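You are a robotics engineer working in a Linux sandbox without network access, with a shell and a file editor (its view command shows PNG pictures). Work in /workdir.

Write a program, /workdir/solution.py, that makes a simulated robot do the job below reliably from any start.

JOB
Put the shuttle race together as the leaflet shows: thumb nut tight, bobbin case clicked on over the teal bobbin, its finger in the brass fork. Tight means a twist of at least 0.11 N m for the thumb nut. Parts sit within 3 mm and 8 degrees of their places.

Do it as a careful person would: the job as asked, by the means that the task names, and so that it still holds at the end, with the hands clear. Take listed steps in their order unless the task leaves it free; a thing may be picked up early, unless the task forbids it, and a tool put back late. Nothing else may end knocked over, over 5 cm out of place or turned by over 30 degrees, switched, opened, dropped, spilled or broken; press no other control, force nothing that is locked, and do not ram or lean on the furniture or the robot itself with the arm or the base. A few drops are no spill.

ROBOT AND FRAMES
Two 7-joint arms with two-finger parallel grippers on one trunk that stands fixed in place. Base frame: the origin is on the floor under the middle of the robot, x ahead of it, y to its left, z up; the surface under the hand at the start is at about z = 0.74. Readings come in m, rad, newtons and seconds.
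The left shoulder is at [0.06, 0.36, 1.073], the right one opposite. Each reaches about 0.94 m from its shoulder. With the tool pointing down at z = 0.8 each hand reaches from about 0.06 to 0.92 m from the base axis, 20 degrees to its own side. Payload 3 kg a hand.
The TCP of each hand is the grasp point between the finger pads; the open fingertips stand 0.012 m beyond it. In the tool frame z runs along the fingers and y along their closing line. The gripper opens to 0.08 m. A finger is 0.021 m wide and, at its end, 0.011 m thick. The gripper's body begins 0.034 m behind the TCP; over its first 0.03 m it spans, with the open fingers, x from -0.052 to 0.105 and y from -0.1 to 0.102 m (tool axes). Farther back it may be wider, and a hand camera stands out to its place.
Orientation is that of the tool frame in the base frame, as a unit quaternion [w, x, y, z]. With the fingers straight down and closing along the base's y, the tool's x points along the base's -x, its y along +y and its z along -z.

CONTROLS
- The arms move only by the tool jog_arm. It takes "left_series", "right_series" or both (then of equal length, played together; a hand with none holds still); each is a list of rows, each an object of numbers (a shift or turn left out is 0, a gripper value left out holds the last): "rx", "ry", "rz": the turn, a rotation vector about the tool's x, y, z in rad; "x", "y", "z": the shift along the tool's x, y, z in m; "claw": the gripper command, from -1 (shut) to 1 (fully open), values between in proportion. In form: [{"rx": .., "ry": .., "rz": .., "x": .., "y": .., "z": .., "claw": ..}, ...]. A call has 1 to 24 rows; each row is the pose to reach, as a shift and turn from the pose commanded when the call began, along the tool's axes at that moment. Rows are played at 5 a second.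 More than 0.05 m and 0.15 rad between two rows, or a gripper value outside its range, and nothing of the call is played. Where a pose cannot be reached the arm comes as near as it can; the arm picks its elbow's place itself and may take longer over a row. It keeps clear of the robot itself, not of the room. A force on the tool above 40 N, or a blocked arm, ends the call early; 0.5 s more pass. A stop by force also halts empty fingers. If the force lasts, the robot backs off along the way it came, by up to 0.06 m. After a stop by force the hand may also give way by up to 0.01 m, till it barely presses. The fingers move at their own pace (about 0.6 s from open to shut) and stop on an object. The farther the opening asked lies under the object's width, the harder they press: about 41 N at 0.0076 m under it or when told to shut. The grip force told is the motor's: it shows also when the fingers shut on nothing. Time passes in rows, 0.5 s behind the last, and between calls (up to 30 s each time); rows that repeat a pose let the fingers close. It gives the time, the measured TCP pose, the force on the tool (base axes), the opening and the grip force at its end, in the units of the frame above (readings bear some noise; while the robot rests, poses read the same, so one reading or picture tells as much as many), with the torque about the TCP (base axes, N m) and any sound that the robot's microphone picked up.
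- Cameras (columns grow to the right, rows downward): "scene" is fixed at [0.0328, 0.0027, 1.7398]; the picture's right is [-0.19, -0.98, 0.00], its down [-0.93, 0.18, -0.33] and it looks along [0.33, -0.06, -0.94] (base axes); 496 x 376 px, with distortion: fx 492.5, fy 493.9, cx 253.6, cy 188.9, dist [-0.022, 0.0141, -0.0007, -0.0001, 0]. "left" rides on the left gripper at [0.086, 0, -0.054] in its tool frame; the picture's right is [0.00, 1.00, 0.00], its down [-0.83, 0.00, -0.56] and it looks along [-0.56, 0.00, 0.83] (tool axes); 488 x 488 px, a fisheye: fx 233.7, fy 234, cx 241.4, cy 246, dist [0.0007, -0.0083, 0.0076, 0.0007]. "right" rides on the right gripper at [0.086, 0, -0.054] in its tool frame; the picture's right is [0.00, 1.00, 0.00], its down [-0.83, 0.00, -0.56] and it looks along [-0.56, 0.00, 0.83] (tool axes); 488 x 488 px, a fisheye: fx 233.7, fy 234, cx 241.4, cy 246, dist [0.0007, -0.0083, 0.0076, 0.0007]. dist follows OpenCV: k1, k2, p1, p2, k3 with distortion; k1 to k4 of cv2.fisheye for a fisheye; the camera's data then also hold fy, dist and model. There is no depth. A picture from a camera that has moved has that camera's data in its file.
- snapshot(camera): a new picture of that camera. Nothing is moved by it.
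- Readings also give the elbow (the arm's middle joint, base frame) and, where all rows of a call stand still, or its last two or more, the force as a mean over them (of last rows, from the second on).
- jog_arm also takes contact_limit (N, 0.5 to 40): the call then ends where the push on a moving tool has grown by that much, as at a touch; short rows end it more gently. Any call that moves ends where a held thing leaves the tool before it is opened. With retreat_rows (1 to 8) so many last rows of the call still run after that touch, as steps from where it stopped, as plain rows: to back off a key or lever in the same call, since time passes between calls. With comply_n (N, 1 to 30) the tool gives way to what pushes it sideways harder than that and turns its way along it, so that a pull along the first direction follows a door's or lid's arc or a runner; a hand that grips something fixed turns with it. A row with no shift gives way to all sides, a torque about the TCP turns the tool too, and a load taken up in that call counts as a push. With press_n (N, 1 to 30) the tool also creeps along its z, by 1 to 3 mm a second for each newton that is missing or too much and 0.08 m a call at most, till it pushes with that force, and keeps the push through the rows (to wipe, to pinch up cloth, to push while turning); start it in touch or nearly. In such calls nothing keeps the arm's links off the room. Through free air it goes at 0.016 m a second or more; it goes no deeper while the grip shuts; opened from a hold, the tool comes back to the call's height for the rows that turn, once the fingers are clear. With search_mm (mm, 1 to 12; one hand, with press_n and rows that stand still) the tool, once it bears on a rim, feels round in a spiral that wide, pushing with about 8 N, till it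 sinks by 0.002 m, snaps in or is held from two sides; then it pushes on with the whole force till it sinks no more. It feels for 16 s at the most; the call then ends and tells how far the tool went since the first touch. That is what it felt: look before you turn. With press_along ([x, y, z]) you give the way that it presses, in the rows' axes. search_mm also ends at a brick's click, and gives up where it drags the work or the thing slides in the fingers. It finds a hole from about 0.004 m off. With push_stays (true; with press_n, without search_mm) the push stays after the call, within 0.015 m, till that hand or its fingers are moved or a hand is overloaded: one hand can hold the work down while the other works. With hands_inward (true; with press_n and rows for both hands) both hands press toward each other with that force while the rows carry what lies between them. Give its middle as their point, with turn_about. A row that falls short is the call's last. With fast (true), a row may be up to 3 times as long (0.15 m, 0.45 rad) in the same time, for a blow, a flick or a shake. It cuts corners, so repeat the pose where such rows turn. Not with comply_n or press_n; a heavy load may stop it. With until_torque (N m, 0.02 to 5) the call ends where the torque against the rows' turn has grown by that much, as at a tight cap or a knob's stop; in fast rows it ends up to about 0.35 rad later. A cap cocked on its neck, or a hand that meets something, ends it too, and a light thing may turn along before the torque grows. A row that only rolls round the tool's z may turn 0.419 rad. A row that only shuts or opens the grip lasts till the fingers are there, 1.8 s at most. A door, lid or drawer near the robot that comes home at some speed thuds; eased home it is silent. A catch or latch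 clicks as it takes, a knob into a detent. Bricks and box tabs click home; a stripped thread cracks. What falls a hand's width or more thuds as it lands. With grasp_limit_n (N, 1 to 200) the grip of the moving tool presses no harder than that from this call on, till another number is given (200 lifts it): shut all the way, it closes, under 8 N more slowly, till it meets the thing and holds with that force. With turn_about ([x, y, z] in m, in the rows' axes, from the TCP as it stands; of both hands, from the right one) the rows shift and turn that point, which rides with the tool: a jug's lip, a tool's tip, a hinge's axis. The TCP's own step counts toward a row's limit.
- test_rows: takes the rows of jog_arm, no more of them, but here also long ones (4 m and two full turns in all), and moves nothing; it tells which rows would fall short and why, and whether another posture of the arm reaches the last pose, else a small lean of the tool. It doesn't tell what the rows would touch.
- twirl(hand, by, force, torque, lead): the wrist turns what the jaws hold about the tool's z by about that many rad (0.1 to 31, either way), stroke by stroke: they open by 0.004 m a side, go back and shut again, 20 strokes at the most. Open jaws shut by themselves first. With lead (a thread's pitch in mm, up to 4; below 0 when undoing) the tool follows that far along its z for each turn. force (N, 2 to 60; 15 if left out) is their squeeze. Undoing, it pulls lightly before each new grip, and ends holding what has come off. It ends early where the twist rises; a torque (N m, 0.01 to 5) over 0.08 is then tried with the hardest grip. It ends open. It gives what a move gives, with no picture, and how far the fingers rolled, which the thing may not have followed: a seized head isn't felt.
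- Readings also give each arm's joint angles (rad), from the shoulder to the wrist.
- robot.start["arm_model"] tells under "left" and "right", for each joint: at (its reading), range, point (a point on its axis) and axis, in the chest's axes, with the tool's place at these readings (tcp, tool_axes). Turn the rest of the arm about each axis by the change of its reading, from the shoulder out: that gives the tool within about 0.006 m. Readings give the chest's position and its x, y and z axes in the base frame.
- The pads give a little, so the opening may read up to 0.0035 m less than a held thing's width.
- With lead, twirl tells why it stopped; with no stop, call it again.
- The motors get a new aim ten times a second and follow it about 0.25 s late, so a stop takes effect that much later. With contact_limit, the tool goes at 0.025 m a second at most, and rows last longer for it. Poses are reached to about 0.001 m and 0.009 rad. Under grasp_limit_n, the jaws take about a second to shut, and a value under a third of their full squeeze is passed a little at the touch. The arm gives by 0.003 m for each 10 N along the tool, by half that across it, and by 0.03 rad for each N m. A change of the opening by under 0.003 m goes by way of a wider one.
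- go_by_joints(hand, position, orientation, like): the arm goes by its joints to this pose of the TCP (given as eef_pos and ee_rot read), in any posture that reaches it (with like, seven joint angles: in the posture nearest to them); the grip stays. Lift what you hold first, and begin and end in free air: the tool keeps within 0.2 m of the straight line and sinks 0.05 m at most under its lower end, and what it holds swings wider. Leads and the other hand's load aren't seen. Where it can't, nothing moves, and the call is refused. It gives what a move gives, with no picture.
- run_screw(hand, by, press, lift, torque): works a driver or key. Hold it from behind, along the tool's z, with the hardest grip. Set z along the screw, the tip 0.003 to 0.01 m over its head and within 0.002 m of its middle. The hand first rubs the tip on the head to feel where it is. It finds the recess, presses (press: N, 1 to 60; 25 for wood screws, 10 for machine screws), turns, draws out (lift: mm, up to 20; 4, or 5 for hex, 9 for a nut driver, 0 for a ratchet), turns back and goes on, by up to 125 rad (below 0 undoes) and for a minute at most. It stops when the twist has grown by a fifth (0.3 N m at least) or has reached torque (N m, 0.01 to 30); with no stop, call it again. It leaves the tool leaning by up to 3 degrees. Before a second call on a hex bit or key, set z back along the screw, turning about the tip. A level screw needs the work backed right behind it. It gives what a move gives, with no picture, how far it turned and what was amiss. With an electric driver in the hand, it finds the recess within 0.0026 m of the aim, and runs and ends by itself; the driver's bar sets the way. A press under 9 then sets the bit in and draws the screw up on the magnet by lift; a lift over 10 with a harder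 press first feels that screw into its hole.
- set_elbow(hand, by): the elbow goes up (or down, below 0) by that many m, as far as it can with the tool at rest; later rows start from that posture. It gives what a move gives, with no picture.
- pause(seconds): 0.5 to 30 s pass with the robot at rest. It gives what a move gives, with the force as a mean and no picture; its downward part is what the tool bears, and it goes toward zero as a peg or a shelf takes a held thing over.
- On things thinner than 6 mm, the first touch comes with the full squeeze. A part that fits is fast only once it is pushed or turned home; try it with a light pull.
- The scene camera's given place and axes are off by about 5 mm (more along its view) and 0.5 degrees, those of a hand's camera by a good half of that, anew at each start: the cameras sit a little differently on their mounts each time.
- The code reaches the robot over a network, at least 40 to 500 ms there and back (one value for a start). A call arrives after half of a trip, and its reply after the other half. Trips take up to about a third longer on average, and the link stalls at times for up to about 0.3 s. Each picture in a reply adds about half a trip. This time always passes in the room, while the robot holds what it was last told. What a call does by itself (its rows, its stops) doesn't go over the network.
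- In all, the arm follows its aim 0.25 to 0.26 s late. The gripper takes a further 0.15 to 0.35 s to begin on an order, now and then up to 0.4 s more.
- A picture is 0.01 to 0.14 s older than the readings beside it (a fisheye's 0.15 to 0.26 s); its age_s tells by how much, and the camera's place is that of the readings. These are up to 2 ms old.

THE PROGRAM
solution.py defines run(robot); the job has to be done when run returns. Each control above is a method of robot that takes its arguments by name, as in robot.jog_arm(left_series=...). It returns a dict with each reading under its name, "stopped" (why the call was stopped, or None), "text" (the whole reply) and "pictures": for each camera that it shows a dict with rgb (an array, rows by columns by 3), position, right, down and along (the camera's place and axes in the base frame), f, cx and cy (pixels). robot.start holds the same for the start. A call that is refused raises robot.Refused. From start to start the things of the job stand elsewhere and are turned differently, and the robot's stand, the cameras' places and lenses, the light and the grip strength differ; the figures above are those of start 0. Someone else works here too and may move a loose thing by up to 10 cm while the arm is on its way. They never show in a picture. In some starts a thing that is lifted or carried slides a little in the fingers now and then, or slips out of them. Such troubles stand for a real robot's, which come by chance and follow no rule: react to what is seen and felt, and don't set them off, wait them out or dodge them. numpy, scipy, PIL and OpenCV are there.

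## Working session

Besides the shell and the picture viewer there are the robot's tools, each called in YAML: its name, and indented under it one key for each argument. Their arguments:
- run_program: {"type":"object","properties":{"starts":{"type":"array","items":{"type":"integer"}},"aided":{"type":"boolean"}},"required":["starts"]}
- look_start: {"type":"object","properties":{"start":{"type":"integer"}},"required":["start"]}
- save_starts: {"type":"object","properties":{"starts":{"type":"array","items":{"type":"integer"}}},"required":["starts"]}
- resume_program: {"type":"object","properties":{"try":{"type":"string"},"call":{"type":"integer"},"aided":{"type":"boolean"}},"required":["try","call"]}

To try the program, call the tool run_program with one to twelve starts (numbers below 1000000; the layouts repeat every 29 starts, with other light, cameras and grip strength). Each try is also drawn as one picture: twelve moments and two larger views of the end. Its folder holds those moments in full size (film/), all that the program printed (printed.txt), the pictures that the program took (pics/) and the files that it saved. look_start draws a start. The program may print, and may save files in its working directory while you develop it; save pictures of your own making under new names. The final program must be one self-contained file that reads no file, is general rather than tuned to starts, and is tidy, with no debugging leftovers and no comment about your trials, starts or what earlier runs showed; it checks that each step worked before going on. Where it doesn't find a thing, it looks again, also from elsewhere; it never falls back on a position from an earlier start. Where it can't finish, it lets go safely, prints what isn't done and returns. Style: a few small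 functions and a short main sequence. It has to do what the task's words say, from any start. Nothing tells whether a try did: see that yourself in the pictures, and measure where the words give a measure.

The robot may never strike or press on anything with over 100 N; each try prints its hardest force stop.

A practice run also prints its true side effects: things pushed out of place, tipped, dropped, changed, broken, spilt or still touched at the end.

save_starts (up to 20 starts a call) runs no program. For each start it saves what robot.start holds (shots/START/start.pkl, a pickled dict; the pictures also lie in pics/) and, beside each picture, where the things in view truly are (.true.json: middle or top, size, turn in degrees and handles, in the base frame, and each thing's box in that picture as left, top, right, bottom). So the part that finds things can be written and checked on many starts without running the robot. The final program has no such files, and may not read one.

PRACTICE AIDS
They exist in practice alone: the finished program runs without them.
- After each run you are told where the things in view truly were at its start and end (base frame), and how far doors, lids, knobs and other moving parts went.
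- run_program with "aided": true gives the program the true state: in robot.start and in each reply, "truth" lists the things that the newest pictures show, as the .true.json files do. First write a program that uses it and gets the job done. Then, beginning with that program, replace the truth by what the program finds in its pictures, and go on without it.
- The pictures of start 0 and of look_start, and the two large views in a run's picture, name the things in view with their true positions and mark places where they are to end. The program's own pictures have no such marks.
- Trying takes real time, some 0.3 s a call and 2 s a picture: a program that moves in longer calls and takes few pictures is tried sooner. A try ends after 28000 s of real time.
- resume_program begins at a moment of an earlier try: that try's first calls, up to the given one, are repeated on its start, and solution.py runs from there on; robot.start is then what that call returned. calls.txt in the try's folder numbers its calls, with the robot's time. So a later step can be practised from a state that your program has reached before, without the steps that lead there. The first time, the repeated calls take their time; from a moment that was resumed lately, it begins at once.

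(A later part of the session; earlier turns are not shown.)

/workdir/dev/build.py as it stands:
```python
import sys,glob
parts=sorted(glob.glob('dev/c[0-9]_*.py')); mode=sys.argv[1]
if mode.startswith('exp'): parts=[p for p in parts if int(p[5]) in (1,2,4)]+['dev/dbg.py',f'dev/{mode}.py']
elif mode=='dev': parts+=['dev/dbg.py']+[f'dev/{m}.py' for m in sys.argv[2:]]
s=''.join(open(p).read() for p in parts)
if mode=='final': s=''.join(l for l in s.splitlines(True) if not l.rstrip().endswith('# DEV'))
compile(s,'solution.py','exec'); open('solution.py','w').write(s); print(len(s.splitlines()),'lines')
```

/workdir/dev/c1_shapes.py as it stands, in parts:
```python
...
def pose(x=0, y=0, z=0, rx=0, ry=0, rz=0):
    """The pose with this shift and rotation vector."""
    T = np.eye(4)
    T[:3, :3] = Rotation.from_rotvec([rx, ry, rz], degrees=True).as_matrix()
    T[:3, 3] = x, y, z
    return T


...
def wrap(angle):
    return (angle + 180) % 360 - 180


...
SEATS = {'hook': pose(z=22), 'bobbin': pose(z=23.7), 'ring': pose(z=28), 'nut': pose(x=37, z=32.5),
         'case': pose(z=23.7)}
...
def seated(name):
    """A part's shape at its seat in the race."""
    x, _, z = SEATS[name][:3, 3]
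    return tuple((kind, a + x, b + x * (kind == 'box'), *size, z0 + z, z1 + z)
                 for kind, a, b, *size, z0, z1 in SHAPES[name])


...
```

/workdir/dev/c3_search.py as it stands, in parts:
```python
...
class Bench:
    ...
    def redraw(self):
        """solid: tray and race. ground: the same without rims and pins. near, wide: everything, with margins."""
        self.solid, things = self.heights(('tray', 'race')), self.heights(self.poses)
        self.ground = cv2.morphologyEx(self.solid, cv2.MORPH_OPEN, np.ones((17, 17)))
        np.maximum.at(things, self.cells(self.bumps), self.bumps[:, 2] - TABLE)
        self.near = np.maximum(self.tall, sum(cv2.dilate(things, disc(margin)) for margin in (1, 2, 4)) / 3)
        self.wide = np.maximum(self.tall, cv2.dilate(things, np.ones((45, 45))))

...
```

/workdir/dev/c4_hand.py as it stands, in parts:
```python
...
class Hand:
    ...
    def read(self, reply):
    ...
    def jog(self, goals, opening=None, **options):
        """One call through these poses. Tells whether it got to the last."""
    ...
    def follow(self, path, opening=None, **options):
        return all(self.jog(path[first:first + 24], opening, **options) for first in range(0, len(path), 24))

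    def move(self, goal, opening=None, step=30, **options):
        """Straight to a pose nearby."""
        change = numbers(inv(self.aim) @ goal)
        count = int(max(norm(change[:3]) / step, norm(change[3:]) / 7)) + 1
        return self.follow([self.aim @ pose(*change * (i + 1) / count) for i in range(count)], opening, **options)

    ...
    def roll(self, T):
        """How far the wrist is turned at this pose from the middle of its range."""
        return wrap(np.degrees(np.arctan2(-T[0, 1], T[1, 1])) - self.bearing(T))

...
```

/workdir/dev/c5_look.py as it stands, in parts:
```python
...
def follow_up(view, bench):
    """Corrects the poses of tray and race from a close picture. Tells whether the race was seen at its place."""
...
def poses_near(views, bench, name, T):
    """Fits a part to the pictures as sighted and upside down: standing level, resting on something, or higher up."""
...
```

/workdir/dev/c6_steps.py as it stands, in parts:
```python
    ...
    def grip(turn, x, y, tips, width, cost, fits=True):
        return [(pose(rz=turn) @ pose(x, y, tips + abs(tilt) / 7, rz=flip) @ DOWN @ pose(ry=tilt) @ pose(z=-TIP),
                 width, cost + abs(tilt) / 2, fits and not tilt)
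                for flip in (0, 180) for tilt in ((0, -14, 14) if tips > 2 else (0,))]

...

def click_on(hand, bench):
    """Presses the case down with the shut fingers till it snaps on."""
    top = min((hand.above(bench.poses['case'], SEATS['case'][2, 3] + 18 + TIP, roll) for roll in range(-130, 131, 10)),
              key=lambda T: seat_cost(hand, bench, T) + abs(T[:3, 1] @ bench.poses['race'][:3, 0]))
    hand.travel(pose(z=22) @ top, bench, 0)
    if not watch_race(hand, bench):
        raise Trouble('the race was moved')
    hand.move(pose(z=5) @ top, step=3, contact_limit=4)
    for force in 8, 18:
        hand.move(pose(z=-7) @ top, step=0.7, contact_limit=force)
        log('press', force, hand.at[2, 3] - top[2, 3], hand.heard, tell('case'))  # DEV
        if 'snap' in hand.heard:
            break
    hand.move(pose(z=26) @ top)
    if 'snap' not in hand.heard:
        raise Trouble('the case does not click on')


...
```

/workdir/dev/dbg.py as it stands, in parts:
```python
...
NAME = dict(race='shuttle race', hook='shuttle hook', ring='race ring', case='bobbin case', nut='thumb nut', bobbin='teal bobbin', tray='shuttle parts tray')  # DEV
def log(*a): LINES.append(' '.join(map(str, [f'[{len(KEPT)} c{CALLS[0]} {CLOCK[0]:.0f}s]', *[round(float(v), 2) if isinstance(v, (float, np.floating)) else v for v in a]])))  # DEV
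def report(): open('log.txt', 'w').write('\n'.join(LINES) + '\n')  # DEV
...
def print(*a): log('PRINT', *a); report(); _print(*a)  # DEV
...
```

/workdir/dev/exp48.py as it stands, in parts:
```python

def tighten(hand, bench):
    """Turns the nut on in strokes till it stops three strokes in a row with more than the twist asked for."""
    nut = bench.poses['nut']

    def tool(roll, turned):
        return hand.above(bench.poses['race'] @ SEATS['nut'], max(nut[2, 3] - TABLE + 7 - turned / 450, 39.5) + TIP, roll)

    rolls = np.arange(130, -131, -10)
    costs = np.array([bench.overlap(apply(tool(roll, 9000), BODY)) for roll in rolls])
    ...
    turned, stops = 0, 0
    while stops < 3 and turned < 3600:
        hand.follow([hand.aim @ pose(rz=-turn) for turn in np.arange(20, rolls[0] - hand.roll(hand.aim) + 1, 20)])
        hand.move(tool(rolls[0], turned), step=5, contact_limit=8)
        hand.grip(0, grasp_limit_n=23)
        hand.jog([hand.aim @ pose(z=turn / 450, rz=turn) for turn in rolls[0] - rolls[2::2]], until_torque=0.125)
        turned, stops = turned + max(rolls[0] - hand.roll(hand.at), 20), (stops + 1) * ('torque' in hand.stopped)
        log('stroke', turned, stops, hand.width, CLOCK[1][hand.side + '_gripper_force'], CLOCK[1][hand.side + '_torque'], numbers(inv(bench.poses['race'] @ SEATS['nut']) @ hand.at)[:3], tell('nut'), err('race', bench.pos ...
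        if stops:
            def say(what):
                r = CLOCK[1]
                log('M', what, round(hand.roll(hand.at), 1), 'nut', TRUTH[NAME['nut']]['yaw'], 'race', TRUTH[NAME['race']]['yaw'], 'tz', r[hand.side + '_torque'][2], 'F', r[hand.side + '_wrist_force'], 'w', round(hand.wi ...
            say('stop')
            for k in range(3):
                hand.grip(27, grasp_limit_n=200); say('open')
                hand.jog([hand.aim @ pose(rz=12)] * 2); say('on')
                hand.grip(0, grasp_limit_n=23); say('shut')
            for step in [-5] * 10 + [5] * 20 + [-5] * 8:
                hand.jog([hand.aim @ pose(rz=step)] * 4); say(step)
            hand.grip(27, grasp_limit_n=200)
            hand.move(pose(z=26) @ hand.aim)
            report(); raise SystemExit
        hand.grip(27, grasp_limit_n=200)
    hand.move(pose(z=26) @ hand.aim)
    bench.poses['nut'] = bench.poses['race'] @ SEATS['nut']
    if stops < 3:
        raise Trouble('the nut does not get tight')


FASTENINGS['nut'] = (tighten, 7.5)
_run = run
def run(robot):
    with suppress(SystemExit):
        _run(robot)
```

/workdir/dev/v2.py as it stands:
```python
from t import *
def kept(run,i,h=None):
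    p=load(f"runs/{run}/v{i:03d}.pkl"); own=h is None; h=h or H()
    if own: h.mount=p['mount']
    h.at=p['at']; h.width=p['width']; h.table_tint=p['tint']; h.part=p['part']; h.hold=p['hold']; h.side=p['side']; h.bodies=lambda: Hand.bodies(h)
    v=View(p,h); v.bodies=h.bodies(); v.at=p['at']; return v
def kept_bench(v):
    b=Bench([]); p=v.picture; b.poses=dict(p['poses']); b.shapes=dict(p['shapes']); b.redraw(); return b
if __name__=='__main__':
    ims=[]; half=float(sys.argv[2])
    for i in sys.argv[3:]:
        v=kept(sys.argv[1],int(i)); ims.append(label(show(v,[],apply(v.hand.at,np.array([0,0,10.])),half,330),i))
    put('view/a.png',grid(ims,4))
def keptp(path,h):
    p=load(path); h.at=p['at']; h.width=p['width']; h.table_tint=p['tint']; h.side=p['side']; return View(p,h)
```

```bash
cd /workdir && grep -n -B8 -A25 "twirl" runs/015_start2/solution.py | head -90 | cut -c1-220; cat runs/014_start2/printed.txt runs/015_start2/printed.txt | cut -c1-300 | tail -70
```

```text
436-    hand.look(); log(tell(k),'call',hand.robot.n)
437-    return seat
438-
439-def brief(r): return ' | '.join(l for l in r['text'].splitlines() if not l.startswith(('left_','chest','right_elbow','right_joint a','right_ee_rot','right_wrist')))
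440-def run(robot):
441-    robot=Spy(robot); hand=Hand(robot,'right')
442-    hand.move(pose(z=-3)@hand.aim)
443-    for i in range(6):
444:        hand.read(robot.twirl(hand='right',by=3,force=20,torque=0.15,lead=0.8)); hand.aim=hand.at; log(brief(hand.reply)); hand.look(); log(tell('nut'),tell('ring'),TRUTH[NAME['race']])
right_gripper_width: 0.0298
right_gripper_force: 0.1
right_joint angles: [1.168, 0.51, -0.354, 2.206, 0.384, 0.494, 1.836]
right_elbow: [0.1741, -0.1675, 1.3103]
chest position: [0.0002, -0.0001, 1.0729]
chest axes: [[1.0, 0.0, 0.0], [0.0, 1.0, 0.0], [0.0, 0.0, 1.0]]
fingers rolled: 12.008
strokes: 5
[34] ['nut', array([ 36.67,   0.99,  35.  , -71.  ]), 'tilt', 0] ['race', array([-0.,  0.,  0., -0.]), 'tilt', 0] [  -0.07   -0.53    5.73   -1.02    0.5  -116.03] call 135
[34] time_s: 319.0
left_eef_pos: [0.4001, 0.4994, 1.0499]
left_ee_rot: [0.0, 0.0, 1.0, 0.0]
left_wrist_force: [0.1, -1.1, -0.8]
left_mean force: [-0.14, 0.1, 0.16]
left_torque: [-0.02, -0.01, 0.02]
left_gripper_width: 0.0796
left_gripper_force: 0.0
left_joint angles: [-0.11, -0.557, -0.267, 2.655, -0.162, 1.033, -0.253]
left_elbow: [-0.0413, 0.3719, 1.3839]
right_eef_pos: [0.4453, 0.023, 0.797]
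right_ee_rot: [-0.011, 0.37, 0.929, -0.007]
right_wrist_force: [0.1, 0.7, -0.2]
right_mean force: [-0.29, 0.11, 0.0]
right_torque: [0.01, 0.01, 0.01]
right_gripper_width: 0.031
right_gripper_force: 0.0
right_joint angles: [1.018, 0.49, -0.218, 2.208, 0.251, 0.487, 1.358]
right_elbow: [0.1901, -0.1841, 1.3163]
chest position: [0.0002, -0.0001, 1.0729]
chest axes: [[1.0, 0.0, 0.0], [0.0, 1.0, 0.0], [0.0, 0.0, 1.0]]
fingers rolled: 12.008
strokes: 5
[35] ['nut', array([ 37. ,  -0.6,  33. , -40. ]), 'tilt', 0] ['race', array([0., 0., 0., 0.]), 'tilt', 0] [ -0.51  -0.96   4.63  -0.99   1.27 -83.59] call 138
[35] time_s: 375.1
left_eef_pos: [0.4001, 0.4994, 1.0499]
left_ee_rot: [0.0, -0.001, 1.0, 0.0]
left_wrist_force: [1.2, 0.3, -0.2]
left_mean force: [-0.15, 0.05, 0.04]
left_torque: [0.02, 0.01, -0.03]
left_gripper_width: 0.0796
left_gripper_force: 0.1
left_joint angles: [-0.11, -0.557, -0.267, 2.655, -0.162, 1.033, -0.253]
left_elbow: [-0.0413, 0.3719, 1.3839]
right_eef_pos: [0.4449, 0.0235, 0.7971]
right_ee_rot: [-0.013, 0.098, 0.995, -0.004]
right_wrist_force: [0.4, -0.7, 0.4]
right_mean force: [0.21, -0.07, 0.16]
right_torque: [-0.01, -0.02, 0.01]
right_gripper_width: 0.03
right_gripper_force: 0.1
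right_joint angles: [0.852, 0.478, -0.063, 2.213, 0.094, 0.475, 0.908]
right_elbow: [0.21, -0.1987, 1.3152]
chest position: [0.0002, -0.0001, 1.0729]
chest axes: [[1.0, 0.0, 0.0], [0.0, 1.0, 0.0], [0.0, 0.0, 1.0]]
fingers rolled: 12.008
strokes: 5
[36] ['nut', array([  37. ,   -0.6,   33. , -170. ]), 'tilt', 0] ['race', array([0., 0., 0., 0.]), 'tilt', 0] [ -0.75  -0.25   4.63  -0.52   1.38 -51.41] call 141
[37] ['nut', array([  37. ,   -0.6,   33. , -170. ]), 'tilt', 0] call 144
[0] time_s: 340.4 | right_eef_pos: [0.445, 0.0233, 0.7931] | right_mean force: [0.04, -0.09, -0.01] | right_torque: [0.0, -0.03, -0.01] | right_gripper_width: 0.0297 | right_gripper_force: 0.1 | fingers rolled: 1.78 | strokes: 3 | stopped: the twist at the wrist rose to the torque asked for
[1] ['nut', array([  37. ,   -0.6,   33. , -157. ]), 'tilt', 0] ['ring', array([ 0.,  0., 28.,  0.]), 'tilt', 0] {'name': 'shuttle race', 'centre': [0.48, 0.011, 0.761], 'size': [0.116, 0.072, 0.043], 'yaw': 162.0, 'tilt': 0, 'foot_top_z': [0.74, 0.783]}
[1] time_s: 369.3 | right_eef_pos: [0.4451, 0.0229, 0.7938] | right_mean force: [-0.31, 0.22, -0.15] | right_torque: [0.0, -0.01, -0.01] | right_gripper_width: 0.0297 | right_gripper_force: 0.2 | fingers rolled: 3.002 | strokes: 5
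[2] ['nut', array([  37. ,   -0.6,   33. , -159. ]), 'tilt', 0] ['ring', array([ 0.,  0., 28.,  0.]), 'tilt', 0] {'name': 'shuttle race', 'centre': [0.48, 0.011, 0.761], 'size': [0.116, 0.072, 0.043], 'yaw': 162.0, 'tilt': 0, 'foot_top_z': [0.74, 0.783]}
[2] time_s: 412.2 | right_eef_pos: [0.4451, 0.0228, 0.7952] | right_mean force: [-0.13, -0.14, -0.1] | right_torque: [-0.03, 0.04, -0.01] | right_gripper_width: 0.0297 | right_gripper_force: 0.1 | fingers rolled: 2.478 | strokes: 6 | stopped: the twist at the wrist rose to the torque asked for
[3] ['nut', array([  36.69,    0.35,   33.  , -160.  ]), 'tilt', 0] ['ring', array([ 0.,  0., 28.,  0.]), 'tilt', 0] {'name': 'shuttle race', 'centre': [0.48, 0.011, 0.761], 'size': [0.116, 0.072, 0.043], 'yaw': 162.0, 'tilt': 0, 'foot_top_z': [0.74, 0.783]}
[3] time_s: 455.7 | right_eef_pos: [0.4453, 0.0222, 0.7959] | right_mean force: [0.03, -0.11, 0.13] | right_torque: [0.02, 0.02, -0.01] | right_gripper_width: 0.0297 | right_gripper_force: 0.1 | fingers rolled: 3.002 | strokes: 6
[4] ['nut', array([  36.69,    0.35,   33.  , -162.  ]), 'tilt', 0] ['ring', array([ 0.,  0., 28.,  0.]), 'tilt', 0] {'name': 'shuttle race', 'centre': [0.48, 0.011, 0.761], 'size': [0.116, 0.072, 0.043], 'yaw': 162.0, 'tilt': 0, 'foot_top_z': [0.74, 0.783]}
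[4] time_s: 468.2 | right_eef_pos: [0.4447, 0.0223, 0.7963] | right_mean force: [0.02, 0.03, 0.33] | right_torque: [-0.01, -0.01, -0.01] | right_gripper_width: 0.0297 | right_gripper_force: 0.0 | fingers rolled: 0.052 | strokes: 2 | stopped: the twist at the wrist rose to the torque asked for
[5] ['nut', array([  36.69,    0.35,   33.  , -162.  ]), 'tilt', 0] ['ring', array([ 0.,  0., 28.,  0.]), 'tilt', 0] {'name': 'shuttle race', 'centre': [0.48, 0.011, 0.761], 'size': [0.116, 0.072, 0.043], 'yaw': 162.0, 'tilt': 0, 'foot_top_z': [0.74, 0.783]}
[5] time_s: 482.8 | right_eef_pos: [0.445, 0.0217, 0.7962] | right_mean force: [-0.1, 0.05, -0.14] | right_torque: [0.0, 0.0, 0.02] | right_gripper_width: 0.0297 | right_gripper_force: 0.0 | fingers rolled: 0.559 | strokes: 2 | stopped: the twist at the wrist rose to the torque asked for
[6] ['nut', array([  37. ,   -0.6,   33. , -162. ]), 'tilt', 0] ['ring', array([ 0.,  0., 28.,  0.]), 'tilt', 0] {'name': 'shuttle race', 'centre': [0.48, 0.01, 0.761], 'size': [0.116, 0.072, 0.043], 'yaw': 162.0, 'tilt': 0, 'foot_top_z': [0.74, 0.783]}
```

```bash
cd /workdir && python3 - <<'EOF'
src=open('/workdir/dev/c6_steps.py').read()
a=src.index('def tighten'); b=src.index('def click_on')
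t=src[a:b].replace("        hand.grip(27, grasp_limit_n=200)\n","""        if stops:
            def say(*what):
                r = CLOCK[1]
                log('M', *what, 'roll', round(hand.roll(hand.at), 1), 'nut', wrap(TRUTH[NAME['nut']]['yaw'] - TRUTH[NAME['race']]['yaw']), 'race', TRUTH[NAME['race']]['yaw'], TRUTH[NAME['race']]['centre'][:2], 'tz', r[hand.side + '_torque'][2], 'F', r[hand.side + '_wrist_force'], 'w', round(hand.width, 1), r[hand.side + '_gripper_force'], hand.stopped[:18], r.get('heard', ''))
            say('stop')
            for limit, feed in (23, 0), (23, 0.05), (200, 0.05):
                hand.grip(27, grasp_limit_n=200)
                hand.follow([hand.aim @ pose(rz=-turn) for turn in np.arange(20, 60 - hand.roll(hand.aim) + 1, 20)])
                hand.follow([hand.aim @ pose(rz=turn) for turn in np.arange(20, hand.roll(hand.aim) - 60 + 1, 20)])
                hand.move(tool(60, turned), step=5, contact_limit=8)
                hand.grip(0, grasp_limit_n=limit)
                hand.jog([hand.aim @ pose(rz=-t) for t in range(5, 51, 5)]); say('undone', limit, feed)
                for thr in 0.04, 0.07, 0.1, 0.125, 0.15, 0.18, 0.22:
                    hand.grip(27, grasp_limit_n=200)
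                    hand.move(tool(hand.roll(hand.aim) if hand.roll(hand.aim) > -20 else hand.roll(hand.aim) + 60, turned), step=5, contact_limit=8)
                    hand.grip(0, grasp_limit_n=limit)
                    r0 = hand.roll(hand.at)
                    hand.jog([hand.aim @ pose(z=t * feed, rz=t) for t in np.arange(1, 25) * 2.5], until_torque=thr); say(thr, 'by', r0 - hand.roll(hand.at))
            hand.grip(27, grasp_limit_n=200)
            hand.move(pose(z=26) @ hand.aim)
            report(); raise SystemExit
        hand.grip(27, grasp_limit_n=200)
""")
open('/workdir/dev/exp48.py','w').write('\n\n'+t+"FASTENINGS['nut'] = (tighten, 7.5)\n_run = run\ndef run(robot):\n    with suppress(SystemExit):\n        _run(robot)\n")
EOF
python3 dev/build.py dev exp48
```

```text
1240 lines
```

run_program:
  starts: [3,10,15]
  aided: true

```text
start 3: the program ran to its end; ended at 640 s after 368 calls; force stops 0; side effects: none; picture: runs/050_start3/film.png
truly, at the start (base frame, m): shuttle race middle [0.457, -0.014, 0.761], turned 140.0 degrees; shuttle hook middle [0.493, -0.248, 0.755], turned 127.0 degrees; teal bobbin middle [0.627, -0.11, 0.746], turned 4.0 degrees; race ring middle [0.614, -0.208, 0.755], turned -104.0 degrees; thumb nut middle [0.581, -0.002, 0.748], turned 7.0 degrees; bobbin case middle [0.669, -0.352, 0.749], turned -171.0 degrees; shuttle parts tray middle [0.515, -0.274, 0.747], turned -85.0 degrees; yellow t-shirt middle [0.756, 0.3, 0.777]; green long-sleeved top middle [0.753, -0.503, 0.769]; leaflet middle [0.817, -0.069, 0.873], turned -83.0 degrees
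truly, at the end (base frame, m): shuttle race middle [0.456, -0.014, 0.761], turned 140.0 degrees; shuttle hook middle [0.454, -0.017, 0.771], turned 139.0 degrees; teal bobbin middle [0.457, -0.014, 0.77], turned 23.0 degrees; race ring middle [0.457, -0.014, 0.774], turned 139.0 degrees; thumb nut middle [0.428, 0.01, 0.781], turned -3.0 degrees; bobbin case middle [0.669, -0.352, 0.749], turned -171.0 degrees; shuttle parts tray middle [0.515, -0.274, 0.747], turned -85.0 degrees; leaflet middle [0.817, -0.069, 0.873], turned -83.0 degrees; yellow t-shirt middle [0.756, 0.3, 0.777]

start 10: the program ran to its end; ended at 696 s after 396 calls; force stops 0; side effects: none; picture: runs/050_start10/film.png
truly, at the start (base frame, m): shuttle race middle [0.572, 0.087, 0.761], turned -145.0 degrees; shuttle hook middle [0.658, -0.095, 0.749], turned -104.0 degrees; teal bobbin middle [0.505, -0.04, 0.746], turned 116.0 degrees; race ring middle [0.53, -0.159, 0.757], turned -124.0 degrees; thumb nut middle [0.656, -0.268, 0.748], turned 12.0 degrees; bobbin case middle [0.556, -0.444, 0.749], turned -16.0 degrees; shuttle parts tray middle [0.511, -0.272, 0.747], turned -88.0 degrees; yellow t-shirt middle [0.756, 0.3, 0.777]; leaflet middle [0.815, -0.151, 0.873], turned -89.0 degrees
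truly, at the end (base frame, m): shuttle race middle [0.57, 0.086, 0.761], turned -145.0 degrees; shuttle hook middle [0.572, 0.084, 0.771], turned -147.0 degrees; teal bobbin middle [0.57, 0.087, 0.77], turned 118.0 degrees; race ring middle [0.57, 0.086, 0.774], turned -145.0 degrees; thumb nut middle [0.54, 0.065, 0.781], turned 25.0 degrees; bobbin case middle [0.556, -0.444, 0.749], turned -16.0 degrees; yellow t-shirt middle [0.756, 0.3, 0.777]; leaflet middle [0.815, -0.151, 0.873], turned -89.0 degrees; shuttle parts tray middle [0.511, -0.272, 0.747], turned -88.0 degrees
Looking again: stopped in row 1 (right hand): the held thing left the tool; the commanded pose is now the measured one.

start 15: the program ran to its end; ended at 715 s after 367 calls; force stops 0; side effects: none; picture: runs/050_start15/film.png
truly, at the start (base frame, m): shuttle race middle [0.531, 0.155, 0.761], turned 43.0 degrees; shuttle hook middle [0.505, -0.06, 0.755], turned 50.0 degrees; teal bobbin middle [0.717, -0.062, 0.746], turned -139.0 degrees; race ring middle [0.475, -0.18, 0.753], turned -84.0 degrees; thumb nut middle [0.651, 0.133, 0.748], turned -171.0 degrees; bobbin case middle [0.656, -0.186, 0.749], turned -46.0 degrees; shuttle parts tray middle [0.575, -0.06, 0.747], turned -90.0 degrees; green long-sleeved top middle [0.803, -0.303, 0.769]; leaflet middle [0.868, 0.161, 0.873], turned -86.0 degrees; yellow t-shirt middle [0.806, 0.499, 0.777]
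truly, at the end (base frame, m): shuttle race middle [0.531, 0.156, 0.761], turned 43.0 degrees; shuttle hook middle [0.529, 0.159, 0.771], turned 42.0 degrees; teal bobbin middle [0.531, 0.156, 0.77], turned -114.0 degrees; race ring middle [0.532, 0.156, 0.774], turned 44.0 degrees; thumb nut middle [0.558, 0.181, 0.781], turned 152.0 degrees; bobbin case middle [0.656, -0.186, 0.749], turned -46.0 degrees; shuttle parts tray middle [0.575, -0.06, 0.747], turned -90.0 degrees; leaflet middle [0.868, 0.161, 0.873], turned -86.0 degrees; yellow t-shirt middle [0.806, 0.499, 0.777]
```

```bash
cd /workdir && for s in 3 10 15; do echo == $s; grep "\] M " runs/050_start$s/log.txt | cut -d' ' -f5- ; done
```

```text
== 3
stop roll 111.4 nut -134.0 race 140.0 [0.457, -0.015] tz 0.01 F [-0.2, 1.0, 0.2] w 18.7 21.2 stopped in row 3 ( 
undone 23 0 roll 110.1 nut -84.0 race 140.0 [0.457, -0.015] tz 0.01 F [-1.0, -0.9, 3.9] w 18.7 19.9  
0.04 by 23.28 roll 86.8 nut -107.0 race 140.0 [0.457, -0.015] tz 0.0 F [-0.3, -0.4, -0.3] w 18.6 20.7 stopped in row 10  
0.07 by 17.26 roll 69.4 nut -119.0 race 140.0 [0.457, -0.015] tz -0.02 F [0.0, -1.4, 0.2] w 18.8 20.8 stopped in row 8 ( 
0.1 by 9.51 roll 59.9 nut -126.0 race 140.0 [0.457, -0.015] tz -0.04 F [-0.3, 0.5, -1.3] w 18.6 20.9 stopped in row 5 ( 
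0.12 by 3.56 roll 56.4 nut -128.0 race 140.0 [0.457, -0.015] tz -0.05 F [-0.3, -1.7, -0.7] w 18.4 20.9 stopped in row 3 ( 
0.15 by 6.79 roll 49.7 nut -134.0 race 140.0 [0.457, -0.015] tz -0.04 F [-0.6, 0.5, -0.3] w 18.9 20.9 stopped in row 4 ( 
0.18 by 4.07 roll 45.7 nut -137.0 race 140.0 [0.457, -0.015] tz 0.0 F [-0.4, -1.0, 1.3] w 18.6 21.2 stopped in row 3 ( 
0.22 by 59.8 roll -14.0 nut -141.0 race 140.0 [0.457, -0.015] tz 0.06 F [1.0, 1.0, 0.7] w 18.9 21.1  
undone 23 0.05 roll 110.4 nut -108.0 race 140.0 [0.457, -0.014] tz 0.04 F [0.5, -0.9, 0.0] w 18.6 21.4  
0.04 by 14.55 roll 95.9 nut -121.0 race 140.0 [0.457, -0.014] tz -0.02 F [0.4, -0.5, 0.9] w 18.5 20.9 stopped in row 7 ( 
0.07 by 1.72 roll 94.5 nut -122.0 race 140.0 [0.457, -0.014] tz -0.02 F [-0.1, 0.5, -0.3] w 18.6 20.3 stopped in row 2 ( 
0.1 by 4.71 roll 89.8 nut -126.0 race 140.0 [0.457, -0.014] tz 0.05 F [0.7, -0.7, 0.7] w 19.1 21.1 stopped in row 3 ( 
0.12 by 5.49 roll 84.3 nut -131.0 race 140.0 [0.457, -0.014] tz -0.04 F [-0.2, -0.1, 1.6] w 18.5 20.9 stopped in row 3 ( 
0.15 by 4.38 roll 80.0 nut -134.0 race 140.0 [0.457, -0.014] tz -0.06 F [0.1, 1.4, -0.4] w 18.6 20.8 stopped in row 3 ( 
0.18 by 4.37 roll 75.8 nut -137.0 race 140.0 [0.457, -0.015] tz -0.08 F [0.2, -0.4, -0.6] w 18.9 20.6 stopped in row 3 ( 
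0.22 by 59.66 roll 16.3 nut -141.0 race 140.0 [0.457, -0.015] tz 0.09 F [-0.2, -1.7, 5.8] w 18.5 20.8  
undone 200 0.05 roll 110.0 nut -91.0 race 140.0 [0.457, -0.015] tz 0.01 F [-4.9, -1.4, 3.0] w 18.6 43.8  
0.04 by 16.5 roll 93.5 nut -108.0 race 140.0 [0.457, -0.015] tz -0.02 F [-0.7, 0.0, 0.2] w 18.6 44.0 stopped in row 8 ( 
0.07 by 10.42 roll 83.1 nut -118.0 race 140.0 [0.457, -0.015] tz -0.03 F [0.1, 0.0, -0.2] w 19.0 44.4 stopped in row 5 ( 
0.1 by 7.01 roll 76.0 nut -125.0 race 140.0 [0.457, -0.014] tz 0.0 F [0.2, 0.5, -0.2] w 18.8 44.0 stopped in row 4 ( 
0.12 by 3.72 roll 72.3 nut -129.0 race 140.0 [0.457, -0.014] tz -0.06 F [-0.9, 0.6, 0.7] w 18.8 44.0 stopped in row 3 ( 
0.15 by 5.93 roll 66.5 nut -135.0 race 140.0 [0.457, -0.014] tz -0.09 F [0.5, 0.1, 0.0] w 18.7 43.8 stopped in row 3 ( 
0.18 by 6.7 roll 59.9 nut -142.0 race 140.0 [0.456, -0.014] tz 0.03 F [0.3, -1.9, 1.8] w 18.8 44.1 stopped in row 4 ( 
0.22 by 1.54 roll 58.7 nut -143.0 race 140.0 [0.456, -0.014] tz -0.11 F [-0.3, 0.0, 0.1] w 18.6 43.9 stopped in row 3 ( 
== 10
stop roll 110.9 nut 176.0 race -145.0 [0.571, 0.086] tz 0.06 F [-0.3, 0.2, -1.0] w 18.5 19.2 stopped in row 3 ( 
undone 23 0 roll 110.0 nut -156.0 race -145.0 [0.571, 0.086] tz 0.0 F [1.4, 0.5, -0.8] w 18.8 18.4  
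0.04 by 0.92 roll 109.0 nut -156.0 race -145.0 [0.571, 0.086] tz -0.02 F [0.2, 0.1, 0.3] w 18.6 18.0 stopped in row 2 ( 
0.07 by 9.55 roll 99.4 nut -165.0 race -145.0 [0.571, 0.086] tz -0.08 F [1.5, -0.8, -0.6] w 18.9 18.8 stopped in row 5 ( 
0.1 by 9.65 roll 89.8 nut -173.0 race -145.0 [0.571, 0.086] tz -0.09 F [0.1, -1.4, 1.3] w 18.8 18.8 stopped in row 5 ( 
0.12 by 5.18 roll 84.6 nut -177.0 race -145.0 [0.571, 0.086] tz -0.05 F [0.0, -0.8, -0.1] w 18.9 20.9 stopped in row 3 ( 
0.15 by 8.53 roll 76.1 nut 176.0 race -145.0 [0.571, 0.086] tz -0.05 F [-1.4, -0.7, 1.9] w 18.7 19.0 stopped in row 4 ( 
0.18 by 59.55 roll 16.4 nut 175.0 race -145.0 [0.571, 0.086] tz 0.07 F [0.1, -0.5, -0.8] w 18.4 18.9  
0.22 by 59.5 roll -43.6 nut 174.0 race -145.0 [0.571, 0.086] tz 0.05 F [-0.6, -1.1, 0.9] w 18.8 18.9  
undone 23 0.05 roll 110.0 nut 174.0 race -145.0 [0.571, 0.086] tz -0.07 F [-0.3, -2.2, -0.3] w 18.9 16.7  
0.04 by 0.56 roll 109.4 nut 174.0 race -145.0 [0.571, 0.086] tz -0.08 F [-0.3, 0.0, -0.4] w 18.7 18.9 stopped in row 2 ( 
0.07 by 1.05 roll 108.5 nut 174.0 race -145.0 [0.571, 0.086] tz -0.06 F [-0.6, -0.7, 0.3] w 18.5 19.1 stopped in row 2 ( 
0.1 by 1.38 roll 107.1 nut 174.0 race -145.0 [0.571, 0.086] tz -0.02 F [-0.5, -0.8, -0.1] w 18.8 19.2 stopped in row 2 ( 
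0.12 by 1.37 roll 105.7 nut 174.0 race -145.0 [0.571, 0.086] tz -0.01 F [0.1, -0.7, 0.8] w 18.5 18.6 stopped in row 3 ( 
0.15 by 2.07 roll 103.6 nut 174.0 race -145.0 [0.571, 0.086] tz 0.05 F [1.1, 1.5, -0.6] w 18.9 18.7 stopped in row 3 ( 
0.18 by 59.58 roll 44.2 nut 173.0 race -145.0 [0.571, 0.086] tz 0.12 F [-0.2, -0.4, 3.0] w 18.5 19.1  
0.22 by 60.34 roll -16.2 nut 172.0 race -145.0 [0.571, 0.086] tz 0.09 F [0.5, -1.1, 2.4] w 18.6 18.2  
undone 200 0.05 roll 110.3 nut -155.0 race -145.0 [0.571, 0.086] tz -0.03 F [-2.6, -3.6, -0.1] w 18.4 32.0  
0.04 by 1.39 roll 108.9 nut -156.0 race -145.0 [0.57, 0.086] tz 0.04 F [1.1, 0.3, -0.8] w 18.4 32.3 stopped in row 3 ( 
0.07 by 9.78 roll 99.1 nut -166.0 race -145.0 [0.57, 0.086] tz -0.02 F [-0.6, -0.4, 0.3] w 18.5 31.4 stopped in row 5 ( 
0.1 by 7.44 roll 91.7 nut -173.0 race -145.0 [0.57, 0.086] tz -0.03 F [0.2, 0.0, 0.5] w 18.6 32.2 stopped in row 4 ( 
0.12 by 7.34 roll 84.5 nut -179.0 race -145.0 [0.57, 0.086] tz -0.08 F [1.4, 2.3, 1.3] w 18.4 31.9 stopped in row 4 ( 
0.15 by 3.0 roll 81.5 nut 178.0 race -145.0 [0.57, 0.086] tz -0.04 F [0.0, 0.9, -0.3] w 18.5 32.0 stopped in row 3 ( 
0.18 by 4.74 roll 76.7 nut 175.0 race -145.0 [0.57, 0.086] tz -0.05 F [-1.4, -0.8, 1.2] w 18.6 31.5 stopped in row 3 ( 
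0.22 by 6.02 roll 70.8 nut 170.0 race -145.0 [0.57, 0.086] tz -0.04 F [-0.9, -2.1, 1.8] w 18.5 31.7 stopped in row 4 ( 
== 15
stop roll 90.2 nut 117.0 race 43.0 [0.531, 0.156] tz 0.01 F [-1.2, 0.8, -0.4] w 18.9 22.2 stopped in row 4 ( 
undone 23 0 roll 110.1 nut 167.0 race 43.0 [0.531, 0.156] tz 0.0 F [-2.4, -2.0, 0.7] w 18.3 21.7  
0.04 by 22.53 roll 87.5 nut 144.0 race 43.0 [0.531, 0.156] tz -0.04 F [-0.2, 1.3, 1.1] w 18.8 21.2 stopped in row 10  
0.07 by 8.71 roll 78.8 nut 134.0 race 44.0 [0.531, 0.156] tz -0.04 F [0.3, 0.3, 0.3] w 18.5 22.1 stopped in row 5 ( 
0.1 by 8.99 roll 70.0 nut 126.0 race 44.0 [0.531, 0.156] tz -0.02 F [-1.6, -0.1, -0.3] w 18.6 21.3 stopped in row 5 ( 
0.12 by 4.59 roll 65.4 nut 122.0 race 44.0 [0.531, 0.156] tz -0.02 F [0.1, 1.4, 0.4] w 18.7 21.9 stopped in row 3 ( 
0.15 by 6.08 roll 59.5 nut 117.0 race 44.0 [0.531, 0.156] tz -0.06 F [0.2, 0.2, -0.6] w 18.6 22.3 stopped in row 3 ( 
0.18 by 6.2 roll 53.6 nut 113.0 race 44.0 [0.531, 0.156] tz -0.01 F [0.1, 0.7, 0.1] w 18.5 22.3 stopped in row 4 ( 
0.22 by 59.84 roll -6.1 nut 110.0 race 44.0 [0.531, 0.156] tz 0.02 F [0.2, -0.3, 0.3] w 18.6 21.4  
undone 23 0.05 roll 110.4 nut 133.0 race 44.0 [0.531, 0.156] tz 0.03 F [-0.6, 0.1, 0.5] w 18.8 22.1  
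0.04 by 0.74 roll 109.6 nut 133.0 race 44.0 [0.531, 0.156] tz 0.0 F [0.0, 0.3, 0.3] w 18.8 21.9 stopped in row 2 ( 
0.07 by 1.6 roll 107.9 nut 132.0 race 44.0 [0.531, 0.157] tz -0.03 F [-0.1, 0.5, -0.1] w 18.6 20.9 stopped in row 3 ( 
0.1 by 6.82 roll 101.1 nut 126.0 race 44.0 [0.531, 0.156] tz -0.04 F [0.1, 0.4, -0.3] w 18.7 22.3 stopped in row 4 ( 
0.12 by 5.4 roll 95.7 nut 122.0 race 44.0 [0.531, 0.156] tz -0.07 F [-0.6, 0.7, 0.1] w 18.7 21.9 stopped in row 3 ( 
0.15 by 5.67 roll 90.4 nut 118.0 race 44.0 [0.531, 0.156] tz -0.12 F [-0.2, -0.2, -0.4] w 18.5 20.9 stopped in row 3 ( 
0.18 by 5.04 roll 85.5 nut 115.0 race 44.0 [0.531, 0.156] tz -0.03 F [-0.1, -0.3, 0.3] w 18.8 22.4 stopped in row 3 ( 
0.22 by 59.54 roll 25.9 nut 111.0 race 44.0 [0.531, 0.156] tz 0.05 F [1.9, 1.8, 2.5] w 18.8 21.1  
undone 200 0.05 roll 109.8 nut 161.0 race 44.0 [0.531, 0.156] tz -0.01 F [1.5, 0.2, -0.4] w 18.1 38.3  
0.04 by 17.27 roll 92.8 nut 144.0 race 44.0 [0.531, 0.156] tz 0.0 F [0.2, -0.1, 0.6] w 18.4 38.4 stopped in row 8 ( 
0.07 by 9.83 roll 83.1 nut 135.0 race 44.0 [0.531, 0.156] tz -0.01 F [-0.2, 0.1, -0.1] w 18.6 38.2 stopped in row 5 ( 
0.1 by 9.36 roll 73.8 nut 126.0 race 44.0 [0.531, 0.156] tz -0.03 F [-0.8, 1.0, 0.0] w 18.5 38.2 stopped in row 5 ( 
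0.12 by 11.37 roll 62.4 nut 118.0 race 44.0 [0.531, 0.156] tz -0.02 F [-0.9, 1.9, 1.0] w 18.5 37.7 stopped in row 6 ( 
0.15 by 1.96 roll 60.6 nut 116.0 race 44.0 [0.531, 0.156] tz -0.06 F [-0.2, 0.4, -0.4] w 18.3 37.6 stopped in row 3 ( 
0.18 by 7.35 roll 53.4 nut 111.0 race 43.0 [0.531, 0.156] tz -0.04 F [-0.4, 0.4, 0.3] w 18.2 37.8 stopped in row 4 ( 
0.22 by 1.73 roll 51.9 nut 109.0 race 43.0 [0.531, 0.156] tz -0.14 F [-0.8, -0.6, -0.8] w 18.3 38.0 stopped in row 3 ( 
```

```bash
cd /workdir && cat > dev/s3.py <<'EOF'
from v2 import *
import re,t,sys
t.log=lambda *a:None
nxt=dict(hook='bobbin',bobbin='ring',ring='nut',nut='case')
out={}
for f in sorted(glob.glob('runs/04[79]*/log.txt')+glob.glob('runs/050*/log.txt')):
    run=f.split('/')[1]; L=open(f).read().split('\n'); done=set()
    for l in L[::-1]:
        m=re.match(r'\[(\d+) .*sits (\w+) \[(.*?)\]',l)
        if not m or m[2] in done or np.hypot(*np.array(m[3].split(),float)[:2])>3: continue
        done.add(m[2]); i=int(m[1]); name=m[2]
        vs=[kept(run,i-1),kept(run,i)]; b=kept_bench(vs[1]); b.poses.pop(name,None)
        for v in vs: follow_up(v,b)
        seat=b.poses['race']@SEATS[name]
        s1=max(s for _,s in poses_near(vs,b,name,seat)); out.setdefault((name,'there'),[]).append(round(s1,2))
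        if name in nxt:
            b.shapes['race']+=seated(name); b.redraw(); n=nxt[name]
            for v in vs: follow_up(v,b)
            r=[(s,T) for T,s in poses_near(vs,b,n,b.poses['race']@SEATS[n])]
            s2=max(s for s,T in r); out.setdefault((n,'absent'),[]).append(round(s2,2))
for k in sorted(out): print(k,sorted(out[k]))
EOF
time python3 dev/s3.py | sed 's/np.float64//g'
```

```text
Traceback (most recent call last):
  File "/workdir/dev/s3.py", line 13, in <module>
    for v in vs: follow_up(v,b)
                 ~~~~~~~~~^^^^^
  File "dev/c5_look.py", line 50, in follow_up
    log('   follow', name, support, numbers(inv(bench.poses[name]) @ T)[[0, 1, 5]], err(name, T))  # DEV
                                                                                    ^^^
NameError: name 'err' is not defined

real	0m1.098s
user	0m1.050s
sys	0m0.117s
```

```bash
cd /workdir && echo "log=lambda *a:None; err=lambda *a:None; tell=lambda *a:''; CLOCK=[0,None]; TRUTH={}" >> dev/t.py && time python3 dev/s3.py | sed 's/np.float64//g'
```

```text
('bobbin', 'absent') [(0.13), (0.14), (0.15), (0.15), (0.15), (0.16), (0.16), (0.16), (0.17), (0.17), (0.17), (0.2), (0.21), (0.23), (0.24)]
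('bobbin', 'there') [(0.32), (0.46), (0.47), (0.48), (0.52), (0.52), (0.54), (0.55), (0.55), (0.56), (0.57), (0.6), (0.68)]
('case', 'absent') [(0.1), (0.1), (0.11), (0.11), (0.11), (0.12), (0.12), (0.13), (0.13), (0.14), (0.15), (0.16)]
('case', 'there') [(0.36), (0.38), (0.44), (0.44), (0.48), (0.49), (0.59)]
('hook', 'there') [(0.41), (0.49), (0.49), (0.49), (0.5), (0.52), (0.53), (0.53), (0.55), (0.56), (0.56), (0.57), (0.6), (0.61), (0.61)]
('nut', 'absent') [(0.05), (0.05), (0.06), (0.06), (0.07), (0.07), (0.07), (0.07), (0.08), (0.08), (0.1), (0.1)]
('nut', 'there') [(0.45), (0.47), (0.47), (0.49), (0.5), (0.5), (0.5), (0.52), (0.53), (0.53), (0.55), (0.57)]
('ring', 'absent') [(0.09), (0.09), (0.1), (0.1), (0.1), (0.1), (0.1), (0.11), (0.11), (0.12), (0.13), (0.14), (0.16)]
('ring', 'there') [(0.6), (0.62), (0.62), (0.62), (0.63), (0.63), (0.65), (0.67), (0.67), (0.68), (0.69), (0.69)]
real	1m39.462s
user	2m16.488s
sys	0m0.695s
```

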